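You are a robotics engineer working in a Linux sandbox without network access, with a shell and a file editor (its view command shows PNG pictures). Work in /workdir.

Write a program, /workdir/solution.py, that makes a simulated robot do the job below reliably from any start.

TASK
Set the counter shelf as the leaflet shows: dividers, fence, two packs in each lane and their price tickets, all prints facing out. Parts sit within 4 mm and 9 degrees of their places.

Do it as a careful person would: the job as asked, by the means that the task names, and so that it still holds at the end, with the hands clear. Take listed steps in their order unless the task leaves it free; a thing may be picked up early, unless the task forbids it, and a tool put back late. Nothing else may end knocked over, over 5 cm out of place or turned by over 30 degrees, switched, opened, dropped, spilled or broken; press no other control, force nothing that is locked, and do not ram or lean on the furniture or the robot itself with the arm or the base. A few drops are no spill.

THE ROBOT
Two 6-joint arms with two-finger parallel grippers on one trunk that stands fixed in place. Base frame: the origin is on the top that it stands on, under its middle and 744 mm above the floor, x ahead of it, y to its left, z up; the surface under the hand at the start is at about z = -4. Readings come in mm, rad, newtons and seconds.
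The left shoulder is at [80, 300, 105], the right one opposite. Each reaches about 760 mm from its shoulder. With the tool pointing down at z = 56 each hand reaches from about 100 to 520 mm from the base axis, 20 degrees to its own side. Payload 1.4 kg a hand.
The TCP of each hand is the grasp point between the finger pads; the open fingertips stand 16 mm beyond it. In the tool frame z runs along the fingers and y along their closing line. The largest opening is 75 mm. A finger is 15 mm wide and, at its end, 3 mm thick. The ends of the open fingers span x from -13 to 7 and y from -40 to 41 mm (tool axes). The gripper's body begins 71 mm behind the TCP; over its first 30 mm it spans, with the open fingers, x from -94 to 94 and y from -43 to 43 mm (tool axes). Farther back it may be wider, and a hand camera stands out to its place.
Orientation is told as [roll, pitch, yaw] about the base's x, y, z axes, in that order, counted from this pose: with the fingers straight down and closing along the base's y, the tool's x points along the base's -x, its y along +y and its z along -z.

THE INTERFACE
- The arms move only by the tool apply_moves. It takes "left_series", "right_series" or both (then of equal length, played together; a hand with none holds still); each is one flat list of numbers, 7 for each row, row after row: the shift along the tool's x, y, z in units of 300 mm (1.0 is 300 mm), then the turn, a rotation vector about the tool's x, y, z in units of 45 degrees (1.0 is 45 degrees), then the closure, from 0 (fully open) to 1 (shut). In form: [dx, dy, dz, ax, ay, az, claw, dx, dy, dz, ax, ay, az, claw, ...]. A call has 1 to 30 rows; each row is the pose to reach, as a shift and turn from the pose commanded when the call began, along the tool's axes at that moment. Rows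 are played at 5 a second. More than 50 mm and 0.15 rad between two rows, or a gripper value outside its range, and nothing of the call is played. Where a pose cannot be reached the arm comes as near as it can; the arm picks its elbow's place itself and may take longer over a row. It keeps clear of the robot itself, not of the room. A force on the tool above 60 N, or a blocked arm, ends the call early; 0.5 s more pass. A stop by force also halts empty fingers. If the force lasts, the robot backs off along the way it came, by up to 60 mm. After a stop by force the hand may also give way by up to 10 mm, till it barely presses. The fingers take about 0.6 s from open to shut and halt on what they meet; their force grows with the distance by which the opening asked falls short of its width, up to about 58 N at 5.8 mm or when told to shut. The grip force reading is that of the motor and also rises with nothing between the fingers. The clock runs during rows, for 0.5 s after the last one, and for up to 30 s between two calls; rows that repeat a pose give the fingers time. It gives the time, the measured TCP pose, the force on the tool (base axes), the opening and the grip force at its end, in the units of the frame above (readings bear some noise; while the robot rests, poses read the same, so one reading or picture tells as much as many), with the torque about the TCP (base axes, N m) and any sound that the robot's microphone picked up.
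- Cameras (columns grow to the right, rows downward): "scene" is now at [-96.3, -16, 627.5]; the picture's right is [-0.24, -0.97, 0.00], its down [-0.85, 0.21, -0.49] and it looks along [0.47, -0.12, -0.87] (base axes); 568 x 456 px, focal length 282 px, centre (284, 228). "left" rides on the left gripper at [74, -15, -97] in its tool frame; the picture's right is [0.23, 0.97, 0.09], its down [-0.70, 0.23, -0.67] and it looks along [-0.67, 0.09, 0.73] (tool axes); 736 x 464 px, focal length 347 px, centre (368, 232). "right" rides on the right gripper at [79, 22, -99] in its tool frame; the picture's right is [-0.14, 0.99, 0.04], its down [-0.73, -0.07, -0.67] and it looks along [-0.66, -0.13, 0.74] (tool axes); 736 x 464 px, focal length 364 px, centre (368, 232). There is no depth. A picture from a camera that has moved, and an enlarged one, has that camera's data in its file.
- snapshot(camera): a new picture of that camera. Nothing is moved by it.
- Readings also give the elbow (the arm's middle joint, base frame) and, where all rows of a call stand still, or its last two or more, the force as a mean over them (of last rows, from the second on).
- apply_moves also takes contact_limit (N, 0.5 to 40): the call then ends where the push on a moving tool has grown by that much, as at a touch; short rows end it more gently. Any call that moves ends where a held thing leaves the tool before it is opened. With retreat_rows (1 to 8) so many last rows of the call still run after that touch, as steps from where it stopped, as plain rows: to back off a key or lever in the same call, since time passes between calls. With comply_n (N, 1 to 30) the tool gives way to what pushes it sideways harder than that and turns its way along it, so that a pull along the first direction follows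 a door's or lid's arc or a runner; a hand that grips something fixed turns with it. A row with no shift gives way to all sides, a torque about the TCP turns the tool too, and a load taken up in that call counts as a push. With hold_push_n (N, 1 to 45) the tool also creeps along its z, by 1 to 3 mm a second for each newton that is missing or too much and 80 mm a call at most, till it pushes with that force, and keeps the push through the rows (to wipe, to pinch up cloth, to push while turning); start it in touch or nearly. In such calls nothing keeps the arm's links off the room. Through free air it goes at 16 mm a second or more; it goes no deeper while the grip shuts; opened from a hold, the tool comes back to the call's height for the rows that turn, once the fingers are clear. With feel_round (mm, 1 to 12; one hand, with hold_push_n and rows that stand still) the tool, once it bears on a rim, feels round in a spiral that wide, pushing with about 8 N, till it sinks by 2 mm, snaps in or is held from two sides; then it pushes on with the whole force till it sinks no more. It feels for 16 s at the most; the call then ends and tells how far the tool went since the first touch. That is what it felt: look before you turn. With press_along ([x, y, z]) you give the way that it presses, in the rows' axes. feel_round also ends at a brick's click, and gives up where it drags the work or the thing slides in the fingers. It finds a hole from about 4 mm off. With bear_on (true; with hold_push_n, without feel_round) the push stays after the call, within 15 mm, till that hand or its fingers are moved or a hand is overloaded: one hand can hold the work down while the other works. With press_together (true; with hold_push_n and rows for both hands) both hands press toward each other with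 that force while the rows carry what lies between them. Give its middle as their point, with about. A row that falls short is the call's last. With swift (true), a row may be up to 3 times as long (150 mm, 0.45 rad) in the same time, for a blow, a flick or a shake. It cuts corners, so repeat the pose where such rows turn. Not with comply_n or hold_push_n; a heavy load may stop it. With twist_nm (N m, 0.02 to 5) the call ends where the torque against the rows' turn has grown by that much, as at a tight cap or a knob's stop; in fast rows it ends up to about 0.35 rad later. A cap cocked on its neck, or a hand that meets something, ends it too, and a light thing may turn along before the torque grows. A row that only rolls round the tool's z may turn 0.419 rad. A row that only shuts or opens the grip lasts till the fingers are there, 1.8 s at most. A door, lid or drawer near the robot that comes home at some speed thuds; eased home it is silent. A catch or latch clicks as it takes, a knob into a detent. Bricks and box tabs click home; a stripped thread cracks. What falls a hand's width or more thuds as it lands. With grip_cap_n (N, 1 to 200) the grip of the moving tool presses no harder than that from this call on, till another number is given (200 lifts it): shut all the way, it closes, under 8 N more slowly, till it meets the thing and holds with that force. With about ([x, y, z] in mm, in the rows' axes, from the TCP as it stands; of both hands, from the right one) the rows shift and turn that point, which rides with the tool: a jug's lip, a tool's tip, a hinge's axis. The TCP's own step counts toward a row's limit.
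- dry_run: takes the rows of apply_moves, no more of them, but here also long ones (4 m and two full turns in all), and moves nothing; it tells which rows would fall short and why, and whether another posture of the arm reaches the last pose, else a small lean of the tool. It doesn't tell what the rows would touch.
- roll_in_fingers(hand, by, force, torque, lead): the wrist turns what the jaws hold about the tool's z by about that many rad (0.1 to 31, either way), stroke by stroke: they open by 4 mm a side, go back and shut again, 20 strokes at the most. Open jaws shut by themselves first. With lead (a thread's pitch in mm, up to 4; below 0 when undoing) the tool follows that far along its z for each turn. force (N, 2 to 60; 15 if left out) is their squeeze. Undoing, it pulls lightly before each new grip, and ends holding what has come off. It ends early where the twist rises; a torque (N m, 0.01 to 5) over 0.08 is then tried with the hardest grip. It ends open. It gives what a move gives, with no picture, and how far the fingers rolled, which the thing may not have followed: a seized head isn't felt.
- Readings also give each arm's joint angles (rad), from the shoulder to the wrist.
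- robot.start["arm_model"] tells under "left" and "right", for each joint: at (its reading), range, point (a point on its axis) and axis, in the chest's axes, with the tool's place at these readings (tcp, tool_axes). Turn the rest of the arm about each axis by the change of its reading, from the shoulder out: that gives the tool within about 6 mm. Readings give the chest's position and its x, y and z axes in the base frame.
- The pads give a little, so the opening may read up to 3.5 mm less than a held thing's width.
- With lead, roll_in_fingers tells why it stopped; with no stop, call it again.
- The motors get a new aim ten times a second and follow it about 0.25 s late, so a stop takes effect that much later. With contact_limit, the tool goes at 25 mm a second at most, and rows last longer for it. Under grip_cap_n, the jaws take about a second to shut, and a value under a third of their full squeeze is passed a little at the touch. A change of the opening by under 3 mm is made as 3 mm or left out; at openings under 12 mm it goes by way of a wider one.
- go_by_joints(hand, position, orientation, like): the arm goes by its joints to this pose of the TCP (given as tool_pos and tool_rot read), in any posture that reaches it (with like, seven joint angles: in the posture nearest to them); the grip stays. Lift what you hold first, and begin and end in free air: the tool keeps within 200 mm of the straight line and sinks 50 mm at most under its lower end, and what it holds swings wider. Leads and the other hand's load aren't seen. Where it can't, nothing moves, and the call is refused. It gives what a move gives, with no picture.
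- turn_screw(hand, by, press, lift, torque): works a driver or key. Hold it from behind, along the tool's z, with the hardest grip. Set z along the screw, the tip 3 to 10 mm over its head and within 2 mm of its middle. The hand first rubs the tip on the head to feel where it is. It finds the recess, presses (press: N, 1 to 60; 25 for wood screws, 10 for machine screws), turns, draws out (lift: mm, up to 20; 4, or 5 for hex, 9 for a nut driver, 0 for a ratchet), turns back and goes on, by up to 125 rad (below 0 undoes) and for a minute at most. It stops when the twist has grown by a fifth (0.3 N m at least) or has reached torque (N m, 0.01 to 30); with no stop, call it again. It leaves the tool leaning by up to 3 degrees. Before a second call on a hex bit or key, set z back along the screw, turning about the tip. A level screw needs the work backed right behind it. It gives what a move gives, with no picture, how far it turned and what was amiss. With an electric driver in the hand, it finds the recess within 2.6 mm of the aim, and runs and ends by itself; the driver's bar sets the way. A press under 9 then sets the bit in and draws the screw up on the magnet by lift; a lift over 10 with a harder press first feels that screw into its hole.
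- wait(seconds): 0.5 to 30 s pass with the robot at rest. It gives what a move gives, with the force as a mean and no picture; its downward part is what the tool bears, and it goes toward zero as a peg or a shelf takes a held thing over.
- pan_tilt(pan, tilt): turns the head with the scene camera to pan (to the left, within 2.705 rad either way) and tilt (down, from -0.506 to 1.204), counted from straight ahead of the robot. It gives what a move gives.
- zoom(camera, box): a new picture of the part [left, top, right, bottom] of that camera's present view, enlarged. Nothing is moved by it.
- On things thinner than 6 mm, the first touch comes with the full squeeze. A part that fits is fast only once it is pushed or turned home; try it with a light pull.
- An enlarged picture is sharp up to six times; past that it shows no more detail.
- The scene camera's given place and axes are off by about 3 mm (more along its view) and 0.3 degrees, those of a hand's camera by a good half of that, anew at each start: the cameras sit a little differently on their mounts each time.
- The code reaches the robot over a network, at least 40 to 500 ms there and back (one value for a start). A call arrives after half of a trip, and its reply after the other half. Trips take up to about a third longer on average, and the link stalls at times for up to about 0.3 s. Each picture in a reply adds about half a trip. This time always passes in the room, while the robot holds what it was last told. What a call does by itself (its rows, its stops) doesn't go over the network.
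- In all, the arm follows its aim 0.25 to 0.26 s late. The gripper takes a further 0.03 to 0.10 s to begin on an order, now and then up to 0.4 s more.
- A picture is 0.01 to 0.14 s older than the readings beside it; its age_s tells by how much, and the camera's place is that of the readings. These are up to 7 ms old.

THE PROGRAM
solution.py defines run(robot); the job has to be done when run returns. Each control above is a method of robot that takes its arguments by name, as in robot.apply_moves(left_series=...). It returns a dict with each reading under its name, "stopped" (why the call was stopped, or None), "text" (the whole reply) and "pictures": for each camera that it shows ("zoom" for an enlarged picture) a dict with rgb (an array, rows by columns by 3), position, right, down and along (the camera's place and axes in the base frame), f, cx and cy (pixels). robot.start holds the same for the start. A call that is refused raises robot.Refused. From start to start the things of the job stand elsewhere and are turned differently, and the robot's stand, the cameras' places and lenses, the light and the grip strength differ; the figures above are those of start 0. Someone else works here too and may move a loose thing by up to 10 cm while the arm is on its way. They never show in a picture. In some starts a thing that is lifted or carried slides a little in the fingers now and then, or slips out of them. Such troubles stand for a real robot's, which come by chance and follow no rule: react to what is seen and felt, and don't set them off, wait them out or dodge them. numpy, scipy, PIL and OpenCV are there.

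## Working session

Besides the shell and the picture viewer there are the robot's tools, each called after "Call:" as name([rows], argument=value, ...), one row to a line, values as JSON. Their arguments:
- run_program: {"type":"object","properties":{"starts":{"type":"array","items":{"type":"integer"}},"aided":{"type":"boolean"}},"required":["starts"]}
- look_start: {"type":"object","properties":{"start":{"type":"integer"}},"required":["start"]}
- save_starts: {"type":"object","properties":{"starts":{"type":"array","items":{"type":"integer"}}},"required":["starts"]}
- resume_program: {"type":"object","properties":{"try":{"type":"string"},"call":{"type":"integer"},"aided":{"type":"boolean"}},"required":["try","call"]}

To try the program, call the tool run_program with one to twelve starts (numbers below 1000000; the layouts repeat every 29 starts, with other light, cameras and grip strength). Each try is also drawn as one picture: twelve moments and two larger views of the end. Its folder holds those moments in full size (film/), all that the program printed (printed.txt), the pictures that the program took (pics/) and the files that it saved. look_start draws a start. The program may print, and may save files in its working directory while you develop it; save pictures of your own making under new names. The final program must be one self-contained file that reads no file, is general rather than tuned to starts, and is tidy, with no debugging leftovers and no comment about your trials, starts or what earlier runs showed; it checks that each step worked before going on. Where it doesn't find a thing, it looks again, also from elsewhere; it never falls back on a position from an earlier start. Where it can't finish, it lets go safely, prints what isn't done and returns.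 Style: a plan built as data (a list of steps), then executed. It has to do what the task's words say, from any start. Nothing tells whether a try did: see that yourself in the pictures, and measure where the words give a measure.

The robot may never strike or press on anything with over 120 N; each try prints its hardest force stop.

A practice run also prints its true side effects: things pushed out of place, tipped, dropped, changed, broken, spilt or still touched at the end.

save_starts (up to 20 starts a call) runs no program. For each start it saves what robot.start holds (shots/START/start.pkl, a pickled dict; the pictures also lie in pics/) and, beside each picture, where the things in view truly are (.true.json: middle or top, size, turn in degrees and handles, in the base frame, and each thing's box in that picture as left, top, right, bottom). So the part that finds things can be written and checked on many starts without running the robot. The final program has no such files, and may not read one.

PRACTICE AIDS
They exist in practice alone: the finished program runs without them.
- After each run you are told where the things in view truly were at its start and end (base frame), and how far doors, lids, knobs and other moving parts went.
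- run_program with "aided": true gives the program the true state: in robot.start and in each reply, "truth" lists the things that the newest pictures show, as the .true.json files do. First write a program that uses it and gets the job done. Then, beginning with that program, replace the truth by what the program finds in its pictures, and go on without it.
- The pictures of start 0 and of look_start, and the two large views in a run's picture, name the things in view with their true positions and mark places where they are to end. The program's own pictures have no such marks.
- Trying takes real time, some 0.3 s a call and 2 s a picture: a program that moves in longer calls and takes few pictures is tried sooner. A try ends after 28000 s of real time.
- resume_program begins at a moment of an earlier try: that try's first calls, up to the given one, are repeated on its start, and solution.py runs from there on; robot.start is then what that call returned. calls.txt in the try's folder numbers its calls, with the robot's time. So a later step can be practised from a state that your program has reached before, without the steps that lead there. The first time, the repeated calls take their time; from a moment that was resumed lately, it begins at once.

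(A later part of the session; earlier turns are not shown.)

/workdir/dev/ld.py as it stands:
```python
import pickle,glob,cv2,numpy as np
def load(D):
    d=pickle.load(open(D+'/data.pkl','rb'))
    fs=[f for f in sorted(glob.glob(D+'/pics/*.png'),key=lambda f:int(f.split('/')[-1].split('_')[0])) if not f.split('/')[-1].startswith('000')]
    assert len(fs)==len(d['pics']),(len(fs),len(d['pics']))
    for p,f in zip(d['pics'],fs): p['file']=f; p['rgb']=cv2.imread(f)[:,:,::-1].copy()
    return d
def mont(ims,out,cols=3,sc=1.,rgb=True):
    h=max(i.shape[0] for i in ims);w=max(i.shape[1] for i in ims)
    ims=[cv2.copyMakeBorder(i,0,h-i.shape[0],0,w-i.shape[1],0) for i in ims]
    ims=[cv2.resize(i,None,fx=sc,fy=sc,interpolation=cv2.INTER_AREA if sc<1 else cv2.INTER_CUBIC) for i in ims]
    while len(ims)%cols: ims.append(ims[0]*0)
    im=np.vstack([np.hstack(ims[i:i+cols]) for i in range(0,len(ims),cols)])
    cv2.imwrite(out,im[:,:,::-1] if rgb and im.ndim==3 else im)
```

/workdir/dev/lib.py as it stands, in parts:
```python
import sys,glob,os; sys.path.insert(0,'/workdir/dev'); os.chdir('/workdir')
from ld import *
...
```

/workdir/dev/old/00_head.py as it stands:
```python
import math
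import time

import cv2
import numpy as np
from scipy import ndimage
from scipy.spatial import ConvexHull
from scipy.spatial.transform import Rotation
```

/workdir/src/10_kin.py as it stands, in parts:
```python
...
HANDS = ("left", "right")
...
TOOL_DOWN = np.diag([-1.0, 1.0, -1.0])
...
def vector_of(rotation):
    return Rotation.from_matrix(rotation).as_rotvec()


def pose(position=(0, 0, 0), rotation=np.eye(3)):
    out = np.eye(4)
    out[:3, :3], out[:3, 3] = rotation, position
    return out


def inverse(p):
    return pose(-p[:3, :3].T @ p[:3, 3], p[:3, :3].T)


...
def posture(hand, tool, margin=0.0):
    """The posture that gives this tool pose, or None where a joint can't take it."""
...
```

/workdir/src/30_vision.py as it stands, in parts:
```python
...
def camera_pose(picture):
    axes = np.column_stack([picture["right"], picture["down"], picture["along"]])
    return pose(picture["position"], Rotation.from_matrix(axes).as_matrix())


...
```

Call:
run_program(starts=[16], aided=true)

```text
start 16: the program ran to its end; ended at 103 s after 65 calls; force stops 0; side effects: the hand isn't clear of lane divider; picture: runs/018_start16/film.png
truly, at the start (base frame, mm): counter shelf middle [373.0, 41.0, 59.0], turned -71.0 degrees; shelf divider middle [330.0, 353.0, 27.0], turned -102.0 degrees; shelf divider middle [334.0, 324.0, 27.0], turned -111.0 degrees; shelf divider middle [300.0, 299.0, 27.0], turned -111.0 degrees; front fence middle [234.0, 75.0, 21.0], turned -102.0 degrees; tape pack middle [183.0, 117.0, 36.0], turned -103.0 degrees; tape pack middle [248.0, -285.0, 36.0], turned -173.0 degrees; red price ticket middle [194.0, -144.0, 21.0], turned -102.0 degrees; crayon box middle [353.0, -272.0, 44.0], turned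 49.0 degrees; crayon box middle [237.0, 396.0, 44.0], turned 72.0 degrees; yellow price ticket middle [197.0, -228.0, 21.0], turned -87.0 degrees; chalk box middle [447.0, 289.0, 40.0], turned 168.0 degrees; chalk box middle [296.0, -165.0, 40.0], turned 60.0 degrees; blue price ticket middle [225.0, -142.0, 21.0], turned -85.0 degrees; glue stick pack middle [423.0, 408.0, 42.0], turned 95.0 degrees; glue stick pack middle [419.0, -383.0, 42.0], turned -60.0 degrees
truly, at the end (base frame, mm): counter shelf middle [373.0, 42.0, 59.0], turned -71.0 degrees; shelf divider middle [330.0, 353.0, 27.0], turned -102.0 degrees; shelf divider middle [334.0, 324.0, 27.0], turned -111.0 degrees; shelf divider middle [372.0, 108.0, 36.0], turned -71.0 degrees; front fence middle [234.0, 75.0, 21.0], turned -102.0 degrees; tape pack middle [183.0, 117.0, 36.0], turned -103.0 degrees; tape pack middle [248.0, -285.0, 36.0], turned -173.0 degrees; red price ticket middle [194.0, -144.0, 21.0], turned -102.0 degrees; crayon box middle [353.0, -272.0, 44.0], turned 49.0 degrees; crayon box middle [237.0, 396.0, 44.0], turned 72.0 degrees; yellow price ticket middle [197.0, -228.0, 21.0], turned -87.0 degrees; chalk box middle [447.0, 289.0, 40.0], turned 168.0 degrees; chalk box middle [296.0, -165.0, 40.0], turned 60.0 degrees; blue price ticket middle [225.0, -142.0, 21.0], turned -85.0 degrees; glue stick pack middle [423.0, 408.0, 42.0], turned 95.0 degrees; glue stick pack middle [419.0, -383.0, 42.0], turned -60.0 degrees
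.9 33.9
    73   glide 6 off [-1.  -0.4 -1.4] trim [-1.1 -0.4 -0.5 -1.2 -0.4 -0.7]
    77   locate l True s0.68/1153 [-0.7 -0.3  0.2  0.2 -0.3  0.1]
    77   shelf #10 s0.82/372 [ 0.1  0.5 -0.2 -0.2  0.1 -0.1]
    77   hold #11 s0.74/66 [ 1.7 -0.1  0.6  0.1  0.3  0.1] foot-target [27.3  0.  40.5  0.3 -1.1 -0.7] F [-1.5, 1.2, 0.6]
    82   glide 8 off [-2. -0. -1.] trim [-1.1 -0.4 -0.5 -1.2 -0.4 -0.7]
    82   locate l True s0.66/935 [ 0.3  2.4 -0.2  0.3 -0.   0.4]
    82   shelf #12 s0.80/253 [ 0.2  0.4 -0.3 -0.1  0.1 -0.1]
    82   hold #13 s0.83/66 [ 1.6 -0.1  0.5  0.2  0.4  0.1] foot-target [ 3.3  1.4 29.2  0.1 -0.1 -0.6] F [0.2, 0.4, -0.9]
    85   glide 1 off [-0.8 -0.4 -0.3] trim [ 0.6  0.9 -3.6 -1.3 -0.1 -0.8]
    85   locate l True s0.66/920 [ 0.6  0.9  0.5  0.2 -0.1  0.3]
    85   shelf #14 s0.79/238 [ 0.2  0.4 -0.2 -0.2  0.  -0.1]
    85   hold #15 s0.83/66 [ 1.5 -0.1  0.5  0.2  0.5  0.1] foot-target [ 0.9 -0.8 28.9 -0.2 -0.4 -0.2] F [-0.5, 0.2, 0.0]
    88   glide 1 off [-1.5 -1.1 -0.6] trim [ 0.8  1.4 -4.3 -1.4  2.  -0.2]
    88   locate l True s0.66/920 [-0.1 -0.8  0.6  0.1 -0.2  0.1]
    88   shelf #16 s0.79/236 [ 0.1  0.4 -0.2 -0.2  0.  -0.1]
    88   hold #17 s0.86/66 [ 1.5 -0.1  0.5  0.2  0.6  0.1] foot-target [ 1.  -0.8 29.3 -0.3 -0.5 -0.1] F [-1.2, 0.3, 0.2]
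    91   glide 1 off [-0.5  1.1 -0.7] trim [ 2.1  0.2 -2.7 -4.8  4.6 -0.1]
    91   locate l True s0.66/920 [ 0.2  0.1  0.5  0.1 -0.1  0.1]
    91   shelf #18 s0.79/237 [ 0.1  0.4 -0.2 -0.1  0.  -0.1]
    91   hold #19 s0.86/66 [ 1.4 -0.1  0.5  0.2  0.6  0.2] foot-target [ 0.9 -0.8 29.2 -0.3 -0.5 -0.1] F [-1.0, 0.8, 0.5]
    96   glide 12 off [-0.8 -0.3  1.1] trim [ 0.1 -1.5 -0.7 -8.9  7.6  1.6]
    96   locate l True s0.68/904 [ 0.   0.4  0.2  0.  -0.1  0.1]
    96   shelf #20 s0.74/389 [-0.   0.3 -0.1 -0.2  0.1 -0.1]
    96   hold #21 s0.89/53 [ 1.3 -0.1  0.6  0.2  0.6  0.2] foot-target [ 0.6  0.3  1.4  0.1 -0.2 -0.3] F [-0.7, -0.5, 1.4]
    97   open 10.5 10.9 0.1
   102   glide 14 off [1.5 0.1 0.3] trim [ 0.1 -1.5 -0.7 -8.9  7.6  1.6]
   102   locate l True s0.66/1027 [-0.4  0.4 -0.4  0.2 -0.2  0.1]
   102   shelf #22 s0.81/187 [-0.1 -0.  -0.  -0.2  0.  -0.2]
   102   refit divider True #23 s0.94/105 [ 0.2  0.1  0.4 -0.2 -0.1 -0. ] front 0.0
   102 STEP divider None True
left [ -1.7  -2.9  -1.  -16.6  13.1  13.9   4.3   0.9  -3.1  -1.   -3.4   0.7  -6.3   8.    0.9   0.3  -1.1   3.3  -0.5  -1.2]
right [0. 0. 0. 0. 0. 0. 0. 0. 0. 0. 0. 0. 0. 0. 0. 0. 0. 0. 0. 0.]
cpu 19.786076805
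```

```bash
cd /workdir && ls runs/018_start16 | tr '\n' ' '; head -22 runs/018_start16/printed.txt; cat > dev/m.py <<'E'
import sys,glob; sys.path.insert(0,'/workdir/dev')
from ld import *
D=glob.glob('/workdir/runs/'+sys.argv[1])[0]; cols=int(sys.argv[2]); sc=float(sys.argv[3])
fs=[f for n in sys.argv[4:] for f in sorted(glob.glob(f'{D}/f{int(n):03d}*.jpg' if n.isdigit() else f'{D}/{n}'))]
ims=[cv2.imread(f) for f in fs]
for i,f in zip(ims,fs): cv2.putText(i,f.split('/')[-1],(4,18),0,.6,(0,0,255),2)
mont(ims,'/workdir/v/a.png',cols,sc,False)
E
python dev/m.py 018_start16 3 .8 2 4 8 9 14 15 21 22 23
```

```text
calls.txt f002loc0.jpg f003loc0.jpg f004loc0.jpg f005loc0.jpg f006loc0.jpg f008re0.jpg f009re0.jpg f010sh0.jpg f011ho0.jpg f012sh0.jpg f013ho0.jpg f014sh0.jpg f015ho0.jpg f016sh0.jpg f017ho0.jpg f018sh0.jpg f019ho0.jpg f020sh0.jpg f021ho0.jpg f022sh0.jpg f023re0.jpg film film.png pics printed.txt solution.py     13 survey missing []
    13 MOVE divider ('left', 'shelf', np.float64(0.7), [304.0, 298.0], [378.0, 106.0], 'z', [-0.59, -0.0, -0.81], 'y', [-0.0, -1.0, -0.0])
    32   locate l True #2 s0.76/2318 [-0.   3.5 -0.8  0.8  1.5 -1.1]
    36   locate l True #3 s0.70/1581 [-5.4 -0.3 -1.5 -0.3  0.  -0. ]
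    43   locate l True #4 s0.72/944 [0.4 0.3 1.1 0.2 0.  0.2]
    47   locate l True #5 s0.83/1517 [ 1.2 -1.5  3.1 -0.4  0.   0.1]
    50   locate l True #6 s0.77/1243 [ 1.6  0.6  3.2 -0.5  0.1  0.2]
    50 MOVE divider ('left', 'shelf', np.float64(0.7), [304.0, 298.0], [378.0, 106.0], 'z', [-0.59, -0.0, -0.81], 'y', [-0.0, -1.0, -0.0])
    60   open 12.9 13.5 0.0
    60   locate l True s0.65/1902 [-0.   0.2  0.6  0.5 -0.  -0.1]
    60   refit divider True #8 s0.78/123 [-1.1  0.3  0.1 -0.1  0.1  0.1] front 0.0
    63   glide 3 off [-0.9  0.5 -0.8] trim [0. 0. 0. 0. 0. 0.]
    67   glide 9 off [-0.1 -0.1  0.8] trim [-1.1 -0.4 -0.5 -1.2 -0.4 -0.7]
    67   locate l True s0.64/1350 [-1.  -0.4  0.2  0.3  0.1 -0.1]
    67   refit divider True #9 s0.68/100 [-0.8  0.2  0.7 -0.2  0.   0.1] front 0.0
    69   open 0 2.9 33.9
    73   glide 6 off [-1.  -0.4 -1.4] trim [-1.1 -0.4 -0.5 -1.2 -0.4 -0.7]
    77   locate l True s0.68/1153 [-0.7 -0.3  0.2  0.2 -0.3  0.1]
    77   shelf #10 s0.82/372 [ 0.1  0.5 -0.2 -0.2  0.1 -0.1]
    77   hold #11 s0.74/66 [ 1.7 -0.1  0.6  0.1  0.3  0.1] foot-target [27.3  0.  40.5  0.3 -1.1 -0.7] F [-1.5, 1.2, 0.6]
    82   glide 8 off [-2. -0. -1.] trim [-1.1 -0.4 -0.5 -1.2 -0.4 -0.7]
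    82   locate l True s0.66/935 [ 0.3  2.4 -0.2  0.3 -0.   0.4]
```

View /workdir/v/a.png

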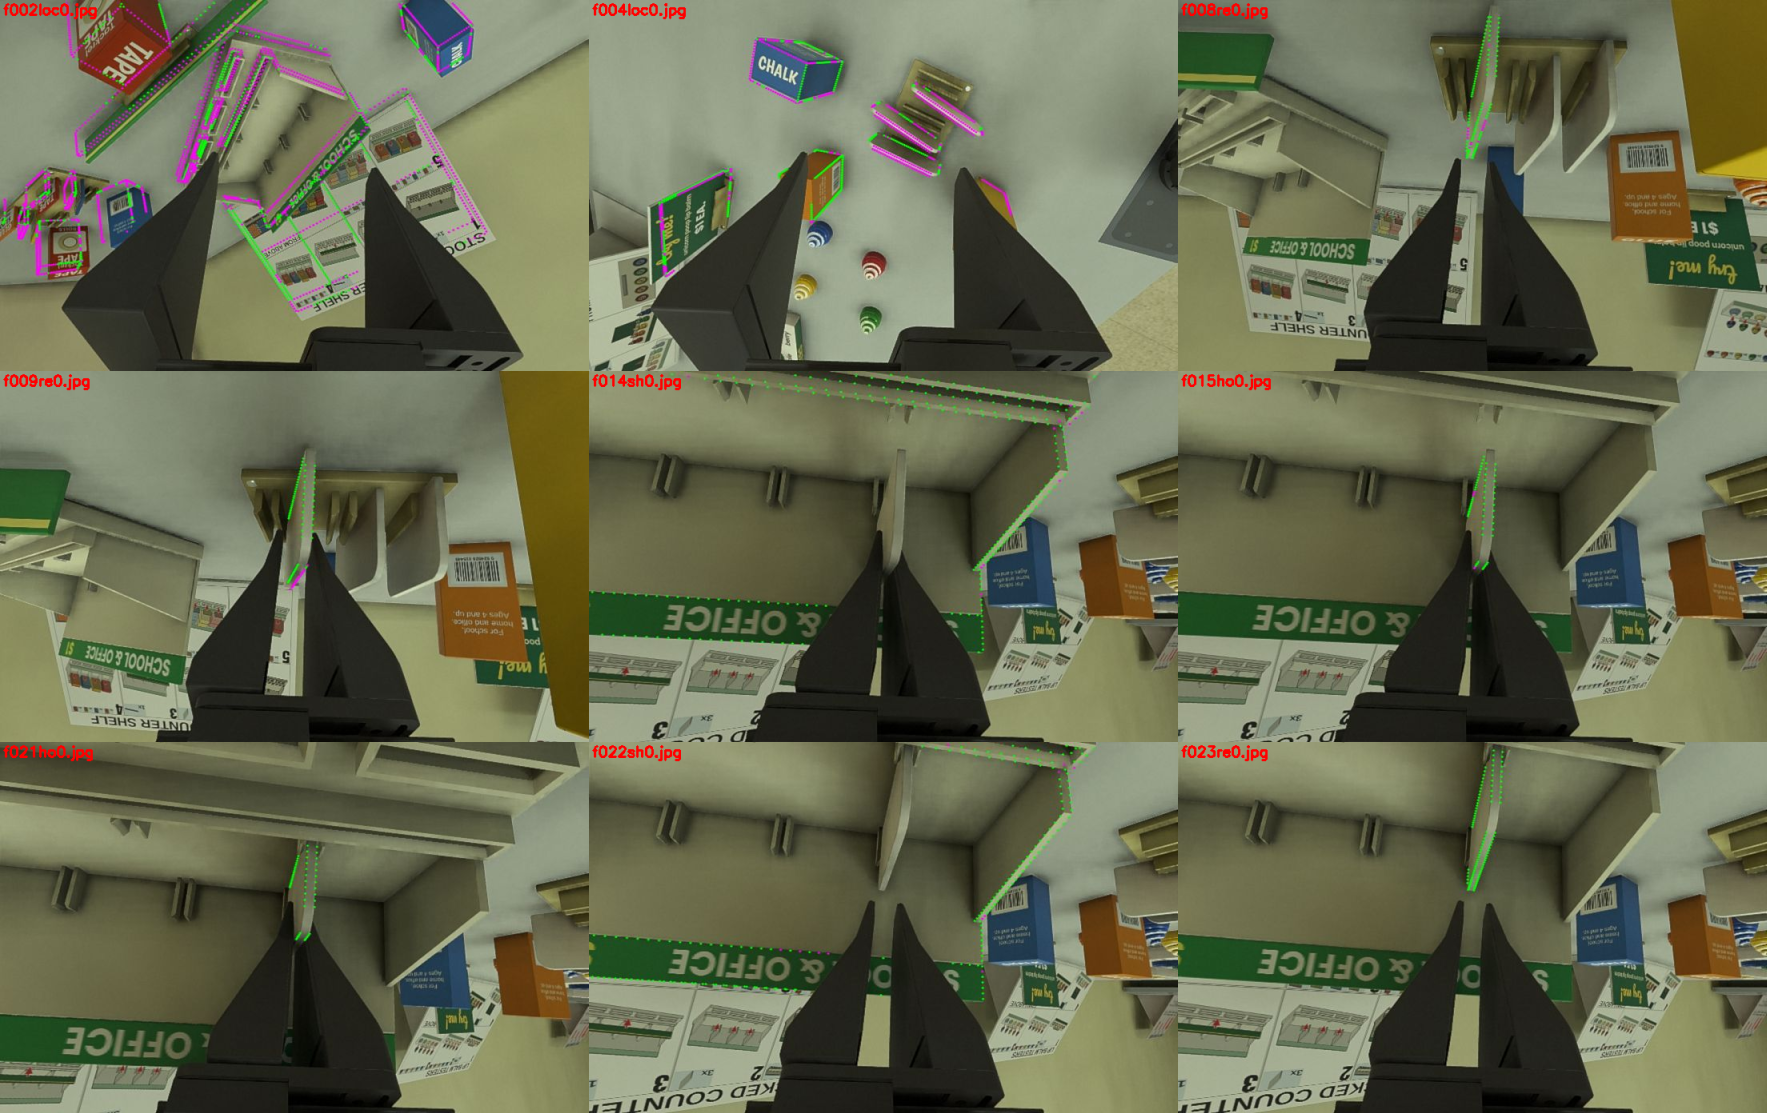

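```bash
cd /workdir && cat > dev/n1.py <<'E'
from lib import *
def rp(r,h): return pose(r[h+'_tool_pos'],Rotation.from_euler('xyz',r[h+'_tool_rot']).as_matrix()@TOOL_DOWN)
for R in ('008_start16','008_start1'):
    d=pickle.load(open(f'runs/{R}/data.pkl','rb'))
    E=np.array([(l['q']-posture(l['h'],rp(l['r'],l['h']),-1))*1000 for l in d['log']]); print('joint-IK',E.mean(0),E.std(0))
    for h in HANDS:
        M=[inverse(p['tool'][h])@camera_pose(p) for p in d['pics'] if p['cam']==h]
        if M: V=np.array([np.r_[m[:3,3],1000*vector_of(m[:3,:3]@M[0][:3,:3].T)] for m in M]); print(h,len(M),V.std(0))
print({k:v for k,v in d['pics'][3].items() if k in('position','right','age_s')})
E
python dev/n1.py; cat exp/e3.py; grep -c . runs/009_start9/printed.txt
```

```text
joint-IK [0. 0. 0. 0. 0. 0.] [0. 0. 0. 0. 0. 0.]
left 41 [0.19 0.23 0.25 0.87 1.01 0.74]
right 41 [0.2  0.22 0.19 1.41 0.87 1.23]
joint-IK [0. 0. 0. 0. 0. 0.] [0. 0. 0. 0. 0. 0.]
left 41 [0.16 0.23 0.18 1.13 1.01 0.86]
right 41 [0.16 0.25 0.19 1.22 0.74 0.96]
{'position': array([-94.2, -11.1, 628.7]), 'right': array([-0.17, -0.99,  0.  ]), 'age_s': 0.024}
def run(robot):
    x=X(robot)
    rng=np.random.default_rng(1)
    D=np.array([4,16,13,11,12,10])*.001
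    try:
        for h in HANDS: x.sync(h,pose(x.cmd[h][:3,3]+[0,0,20],rot_y(-.1)@TOOL_DOWN))
        Q={'left':np.array([-.5,.3,1.2,1.3,.2,.5]),'right':np.array([-.2,.15,1.35,1.3,.2,-1.5])}
        x.goq(**Q)
        for name in ('plain','d1_8','d1.5_8','d2_8','d3_8','d1.5_16','d2_16','d3_16','e1.5_16','e2_16','d4_16'):
            for i in range(14):
                tq={h:Q[h]+rng.uniform(-1,1,6)*.015 for h in HANDS}
                seq=[0]
                if name!='plain':
                    a,n=name[1:].split('_'); a=float(a); n=int(n)
                    seq=[0]+[a*(1-.7*k/n)*(-1)**(k if name[0]=='d' else k//2) for k in range(n)]+[0]
                x.play({h:[forward(h,tq[h]+s*D*[1,1,-1,1,1,1]) for s in seq] for h in HANDS},None)
                x.log[-1]['tag']=x.log[-2]['tag']=name
        for i in range(4):
            x.r=robot.wait(seconds=2); x.note('left','wait')
    finally: x.save()
22
```

```bash
cd /workdir && wc -l src/*.py exp/dbg.py && cat src/00_head.py src/10_kin.py src/20_shapes.py src/22_things.py
```

```text
   13 src/00_head.py
  143 src/10_kin.py
  108 src/20_shapes.py
  102 src/22_things.py
   47 src/24_body.py
  252 src/30_vision.py
  184 src/40_survey.py
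  144 src/45_world.py
   79 src/50_arm.py
  223 src/60_plan.py
  112 src/70_rig.py
  255 src/75_work.py
   67 src/80_job.py
   64 exp/dbg.py
 1793 total
"""Set up the counter shelf as its leaflet shows: dividers, fence, packs and price tickets."""

import itertools
import math
import time
from contextlib import suppress
from dataclasses import dataclass
from functools import cache, cached_property

import cv2
import numpy as np
from scipy import ndimage
from scipy.spatial.transform import Rotation


# ---------------------------------------------------------------------------
# Poses and arm kinematics
# ---------------------------------------------------------------------------
# A pose is a 4 x 4 matrix in mm. A posture is (azimuth, shoulder, elbow, wrist
# pitch, wrist yaw, roll), counted the same way for both arms.

HANDS = ("left", "right")
ARM_BASE = {"left": np.array([60.0, 300.0, 105.0]), "right": np.array([60.0, -300.0, 105.0])}
SHOULDER_OUT, UPPER_ARM, FOREARM, FOREARM_BEND, WRIST_LINK = 20.0, 264.03, 252.24, 0.2402, 74.0
WRIST_TO_TCP = np.array([44.0, 0.0, 166.3])
Q_LOW = np.array([-2.583, -1.536, 0.035, -1.536, -1.536, -2.059])
Q_HIGH = np.array([2.583, 2.059, 3.054, 1.536, 1.536, 2.059])
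TOOL_DOWN = np.diag([-1.0, 1.0, -1.0])
UP = np.array([0.0, 0.0, 1.0])


def rot_x(a):
    c, s = math.cos(a), math.sin(a)
    return np.array([[1, 0, 0], [0, c, -s], [0, s, c]])


def rot_y(a):
    c, s = math.cos(a), math.sin(a)
    return np.array([[c, 0, s], [0, 1, 0], [-s, 0, c]])


def rot_z(a):
    c, s = math.cos(a), math.sin(a)
    return np.array([[c, -s, 0], [s, c, 0], [0, 0, 1]])


def rot_of(vector):
    return cv2.Rodrigues(np.asarray(vector, float))[0]


def vector_of(rotation):
    return Rotation.from_matrix(rotation).as_rotvec()


def pose(position=(0, 0, 0), rotation=np.eye(3)):
    out = np.eye(4)
    out[:3, :3], out[:3, 3] = rotation, position
    return out


def inverse(p):
    return pose(-p[:3, :3].T @ p[:3, 3], p[:3, :3].T)


def apply(p, points):
    return np.asarray(points, float) @ p[:3, :3].T + p[:3, 3]


def shifted(p, shift):
    return pose(p[:3, 3] + shift, p[:3, :3])


def between(a, b, share):
    turn = vector_of(a[:3, :3].T @ b[:3, :3])
    return pose(a[:3, 3] + share * (b[:3, 3] - a[:3, 3]), a[:3, :3] @ rot_of(share * turn))


def gap(a, b):
    """Distance and angle between two poses."""
    return (float(np.linalg.norm(a[:3, 3] - b[:3, 3])),
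            float(np.linalg.norm(vector_of(a[:3, :3].T @ b[:3, :3]))))


def wrap(angle):
    return (angle + math.pi) % (2 * math.pi) - math.pi


def unit(vector):
    return vector / np.maximum(np.linalg.norm(vector, axis=-1, keepdims=True), 1e-9)


def yaw_of(p):
    return math.atan2(p[1, 0], p[0, 0])


def chain(hand, q):
    """A point on each joint's axis, the axes, and the tool's pose."""
    plane = rot_z(q[0])
    out, side = plane[:, 0], plane[:, 1]

    def link(length, angle):
        return length * (out * math.sin(angle) + UP * math.cos(angle))

    pitch = q[1] + q[2] + q[3]
    shoulder = ARM_BASE[hand] + SHOULDER_OUT * out
    elbow = shoulder + link(UPPER_ARM, q[1])
    wrist = elbow + link(FOREARM, q[1] + q[2] - FOREARM_BEND)
    hub = wrist + link(WRIST_LINK, pitch)
    mount = plane @ rot_y(pitch - math.pi) @ rot_x(q[4])
    axes = mount @ rot_z(q[5]) @ TOOL_DOWN
    return (np.array([ARM_BASE[hand], shoulder, elbow, wrist, hub, hub]),
            np.array([UP, side, side, side, mount[:, 0], mount[:, 2]]),
            pose(hub + axes @ WRIST_TO_TCP, axes))


def forward(hand, q):
    return chain(hand, q)[2]


def jacobian(hand, q):
    """Shift of the TCP and turn of the tool (base axes) for each joint."""
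    points, axes, tool = chain(hand, q)
    return np.vstack([np.cross(axes, tool[:3, 3] - points).T, axes.T])


def posture(hand, tool, margin=0.0):
    """The posture that gives this tool pose, or None where a joint can't take it."""
    axes = tool[:3, :3]
    hub = tool[:3, 3] - axes @ WRIST_TO_TCP - ARM_BASE[hand]
    azimuth = math.atan2(hub[1], hub[0])
    local = rot_z(-azimuth) @ axes @ TOOL_DOWN
    wrist_yaw = -math.asin(max(-1.0, min(1.0, local[1, 2])))
    pitch = math.pi + math.atan2(local[0, 2], local[2, 2])
    roll = math.atan2(local[1, 0], local[1, 1])
    out = math.hypot(hub[0], hub[1]) - SHOULDER_OUT - WRIST_LINK * math.sin(pitch)
    up = hub[2] - WRIST_LINK * math.cos(pitch)
    cosine = (out * out + up * up - UPPER_ARM ** 2 - FOREARM ** 2) / (2 * UPPER_ARM * FOREARM)
    if abs(cosine) > 0.985:
        return None
    bend = math.acos(cosine)
    shoulder = math.atan2(out, up) - math.atan2(FOREARM * math.sin(bend), UPPER_ARM + FOREARM * cosine)
    elbow = bend + FOREARM_BEND
    q = np.array([azimuth, shoulder, elbow, wrap(pitch - shoulder - elbow), wrist_yaw, roll])
    return q if np.all(q >= Q_LOW + margin) and np.all(q <= Q_HIGH - margin) else None


def steps_between(hand, start, goal):
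    """Postures on the way from start to goal, each within one row of the last."""
    count = math.ceil(np.abs(goal - start).max() / 0.13)
    while True:
        path = np.linspace(start, goal, count + 1)
        tools = [forward(hand, q) for q in path]
        over = max((max(np.divide(gap(a, b), (36, 0.13))) for a, b in zip(tools, tools[1:])), default=0)
        if over <= 1:
            return path[1:]
        count = math.ceil(count * over)


# ---------------------------------------------------------------------------
# Boxes and shapes
# ---------------------------------------------------------------------------

SIGNS = np.array([(a, b, c) for a in (-1, 1) for b in (-1, 1) for c in (-1, 1)], float)


class Boxes:
    """Oriented boxes: their centres, their axes (as columns) and their half sizes."""

    def __init__(self, centres=(), axes=(), halves=()):
        self.centres, self.halves = np.reshape(centres, (-1, 3)), np.reshape(halves, (-1, 3))
        self.axes = np.reshape(axes, (-1, 3, 3))

    def __len__(self):
        return len(self.centres)

    def __getitem__(self, which):
        return Boxes(self.centres[which], self.axes[which], self.halves[which])

    def __add__(self, other):
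        return joined([self, other])

    def placed(self, at, scale=1.0):
        """The boxes at a pose, or at each pose of a stack in turn."""
        at = np.reshape(at, (-1, 1, 4, 4))
        centres = (at[..., :3, :3] @ (self.centres * scale)[..., None])[..., 0] + at[..., :3, 3]
        return Boxes(centres, at[..., :3, :3] @ self.axes, np.tile(self.halves * scale, (len(at), 1)))

    def grown(self, by):
        return Boxes(self.centres, self.axes, self.halves + by)

    def corners(self):
        return self.centres[:, None] + np.einsum("nij,nkj->nki", self.axes, SIGNS * self.halves[:, None])

    def hide(self, eye, points):
        """Whether the line of sight from the eye to each point passes through each box."""
        start = np.einsum("ni,nij->jn", eye - self.centres, self.axes)
        enter, leave = 0.0, 1.0
        for k in range(3):
            rate = 1 / ((points - eye) @ self.axes[:, :, k].T + 1e-9)
            middle, half = -start[k] * rate, self.halves[:, k] * np.abs(rate)
            enter, leave = np.maximum(enter, middle - half), np.minimum(leave, middle + half)
        return enter < leave

    def clearance(self, other, enough):
        """How far each box is from the nearest of the others, up to `enough`; below 0 it overlaps."""
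        spans = [np.einsum("nij,nj->ni", np.abs(each.axes), each.halves) for each in (self, other)]
        near = True
        for k in range(3):
            near &= (np.abs(self.centres[:, k, None] - other.centres[:, k])
                     < spans[0][:, k, None] + spans[1][:, k] + enough)
        mine, theirs = np.nonzero(near)
        a, b = self.axes[mine].transpose(0, 2, 1), other.axes[theirs].transpose(0, 2, 1)
        ways = np.concatenate([a, b, unit(np.cross(a[:, :, None], b[:, None]).reshape(-1, 9, 3) + 1e-6)], axis=1)
        apart_by = (np.abs(ways @ (self.centres[mine] - other.centres[theirs])[..., None])
                    - np.abs(ways @ self.axes[mine]) @ self.halves[mine][..., None]
                    - np.abs(ways @ other.axes[theirs]) @ other.halves[theirs][..., None])
        out = np.full(len(self), float(enough))
        np.minimum.at(out, mine, apart_by.max(axis=(1, 2), initial=-1e9))
        return out


def joined(sets):
    sets = [Boxes(), *sets]
    return Boxes(*(np.concatenate([getattr(each, name) for each in sets]) for name in ("centres", "axes", "halves")))


def boxes(*spans):
    """Boxes from their ranges in x, y and z."""
    spans = np.array(spans, float)
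    return Boxes(spans.mean(axis=2), [np.eye(3)] * len(spans), np.ptp(spans, axis=2) / 2)


class Shape:
    """A body of boxes, and points along the edges that show in a picture.

    Each row has the point, the edge's direction, the direction in which the picture is
    brighter (zero if unknown), the normal of a face that must be in sight (or zero), and
    the number of a box that does not hide it.
    """

    def __init__(self, body=Boxes(), rows=np.zeros((0, 13)), spacing=2.5):
        self.body, self.rows, self.spacing = body, rows, spacing

    def edge(self, a, b, bright=(0, 0, 0), facing=(0, 0, 0), within=-1):
        a, b = np.array(a, float), np.array(b, float)
        count = min(max(2, round(np.linalg.norm(b - a) / self.spacing)), 48)
        shares = (np.arange(count)[:, None] + 0.5) / count
        rest = np.tile([*unit(b - a), *bright, *facing, within], (count, 1))
        self.rows = np.vstack([self.rows, np.hstack([a + shares * (b - a), rest])])

    def placed_rows(self, at, scale):
        rows = self.rows.copy()
        rows[:, :3] = apply(at, rows[:, :3] * scale)
        rows[:, 3:12] = (rows[:, 3:12].reshape(-1, 3) @ at[:3, :3].T).reshape(-1, 9)
        return rows

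    def in_sight(self, view, at, scale=1.0, blockers=Boxes(), border=3):
        """The rows that this view shows, in the world's frame."""
        rows = self.placed_rows(at, scale)
        facing = np.einsum("ij,ij->i", rows[:, 9:12], unit(view.eye - rows[:, :3]))
        rows = rows[(facing >= 0.15 * rows[:, 9:12].any(axis=1)) & view.shows(rows[:, :3], border)]
        own = self.body.placed(at, scale).grown(-0.05).hide(view.eye, rows[:, :3])
        rows = rows[~(own & (rows[:, 12:] != np.arange(len(self.body)))).any(axis=1)]
        return rows[view.sees(rows[:, :3], blockers, border)]


# ---------------------------------------------------------------------------
# The things of the job
# ---------------------------------------------------------------------------
# Sizes are in mm at scale 1. Seen from its front, a thing's x runs to the right, y away
# and z up. A part's origin is its middle; the shelf's and the leaflet's lie on the table.

COLOURS = ("red", "orange", "yellow", "blue")
PACK_HEIGHT = {"red": 78, "orange": 90, "yellow": 94, "blue": 86}
PLATE_SIZE = {"divider": (84, 4, 46), "fence": (270, 4, 34), "ticket": (46, 4, 34), "sign": (124.5, 3, 112)}
LANE_PITCH, SHELF_FLOOR, SHELF_TOP, RACK_FLOOR, RACK_TOP = 68.0, 15.0, 128.0, 6.0, 19.0
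DIVIDER_Y, FENCE_Y, TICKET_Y, BACK_ROW_Y, FRONT_ROW_Y = 22.0, -28.6, -59.1, 43.5, 0.5
LEAFLET_LEAN = math.radians(30)


def shelf_shape():
    shape = Shape(boxes([(-142.8, 142.8), (-69, 69), (3, SHELF_FLOOR)],
                        [(-139.5, 139.5), (65, 68.7), (SHELF_FLOOR, SHELF_TOP)]), spacing=3.5)

    def slot(x, y, half, top):
        shape.body += boxes([(x - half - 4.2, x + half + 4.2), (y - 6.6, y + 6.6), (SHELF_FLOOR, top)])
        own = len(shape.body) - 1
        for out, z, bright, lean, within in ((4.2, top, -1, 0, -1), (1.75, top, 1, 0, own), (0, top - 3.2, 1, 1, own)):
            a, b = half + out, 2.4 + out
            for side in (-1, 1):
                shape.edge((x - a, y + side * b, z), (x + a, y + side * b, z), (0, side * bright, lean),
                           (0, -0.8 * side * lean, 0.6 * lean), within)
                shape.edge((x + side * a, y - b, z), (x + side * a, y + b, z), (side * bright, 0, lean),
                           (-0.8 * side * lean, 0, 0.6 * lean), within)

    slot(0, FENCE_Y, 135.8, 28.1)
    for lane in range(4):
        slot((lane - 1.5) * LANE_PITCH, TICKET_Y, 23.6, 25.1)
    shape.edge((-142.8, -69, SHELF_FLOOR), (142.8, -69, SHELF_FLOOR), (0, 1, 0), (0, -1, 0))
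    for y in (65, 68.7):
        for z in (104.7, SHELF_TOP):
            shape.edge((-139.5, y, z), (139.5, y, z))
    for side in (-1, 1):
        shape.edge((-142.8, side * 69, 3), (142.8, side * 69, 3))
        for z in (3, SHELF_FLOOR):
            shape.edge((side * 142.8, -69, z), (side * 142.8, 69, z))
        for y in (65, 68.7):
            shape.edge((side * 139.5, y, 75), (side * 139.5, y, SHELF_TOP))
        shape.body += boxes([(side * 134, side * 138), (-21.9, 65), (SHELF_FLOOR, 50)])
        shape.body += boxes([(-2, 2), (0, 84), (-25, 0)]).placed(pose((side * 136, -21.9, 50), rot_x(0.28)))
        for x, bright in ((134, side), (138, -side)):
            shape.edge((side * x, -21.9, 50), (side * x, 65, 75), (bright, 0, 0))
            shape.edge((side * x, -21.9, 28), (side * x, -21.9, 50))
    for x in (-LANE_PITCH, 0, LANE_PITCH):
        shape.body += boxes([(x - 4.5, x + 4.5), (56, 65), (SHELF_FLOOR, 43)],
                            [(x - 4.5, x + 4.5), (-21, -11), (SHELF_FLOOR, 28)])
    return shape


def leaflet_shape():
    shape = Shape(boxes([(-210, 210), (0.5, 3), (0, 300)]), spacing=6.0)
    for x in (-210, 210):
        shape.edge((x, 0, 0), (x, 0, 300))
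    for x in (-201, -100.5, 0, 100.5, 201):
        shape.edge((x, 0, 7), (x, 0, 269.5))
    for half, z in ((210, 0), (201, 138.5), (201, 269.5), (210, 300)):
        shape.edge((-half, 0, z), (half, 0, z))
    return shape


def box_shape(size, rounding=0.0):
    """A box; one with rounded corners is white, and its top is brighter than what lies beside it."""
    half = np.array(size) / 2 - 0.15
    shape = Shape(Boxes((0, 0, 0), np.eye(3), half))
    for corner in SIGNS * half:
        for k in np.flatnonzero((corner < 0) & (half > rounding)):
            way = np.eye(3)[k]
            bright = (0, -np.sign(corner[1]) * (rounding > 0 and k == 0 and corner[2] > 0), 0)
            shape.edge(corner + way * rounding, corner + way * (2 * half[k] - rounding), bright)
    return shape


class Thing:
    """A thing and what is known of it: its pose, its hue, how sure its facing is, its pose in the shelf."""

    def __init__(self, kind, colour=None, at=None, scale=1.0):
        self.kind, self.colour, self.at, self.scale = kind, colour, at, scale
        self.hue, self.front, self.seat = None, 0.0, None
        if kind in ("shelf", "leaflet"):
            self.shape = shelf_shape() if kind == "shelf" else leaflet_shape()
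        else:
            self.shape = box_shape(PLATE_SIZE.get(kind) or (52, 38, PACK_HEIGHT[colour]), 7.0 * (kind == "divider"))

    def __str__(self):
        return f"{self.colour} {self.kind}" if self.colour in COLOURS else self.kind

    @property
    def half(self):
        return self.shape.body.halves[0] * self.scale

    def body(self, at=None):
        return self.shape.body.placed(self.at if at is None else at, self.scale)


def bodies(things, but=()):
    return joined(thing.body() for thing in things if thing.at is not None and thing not in but)
```

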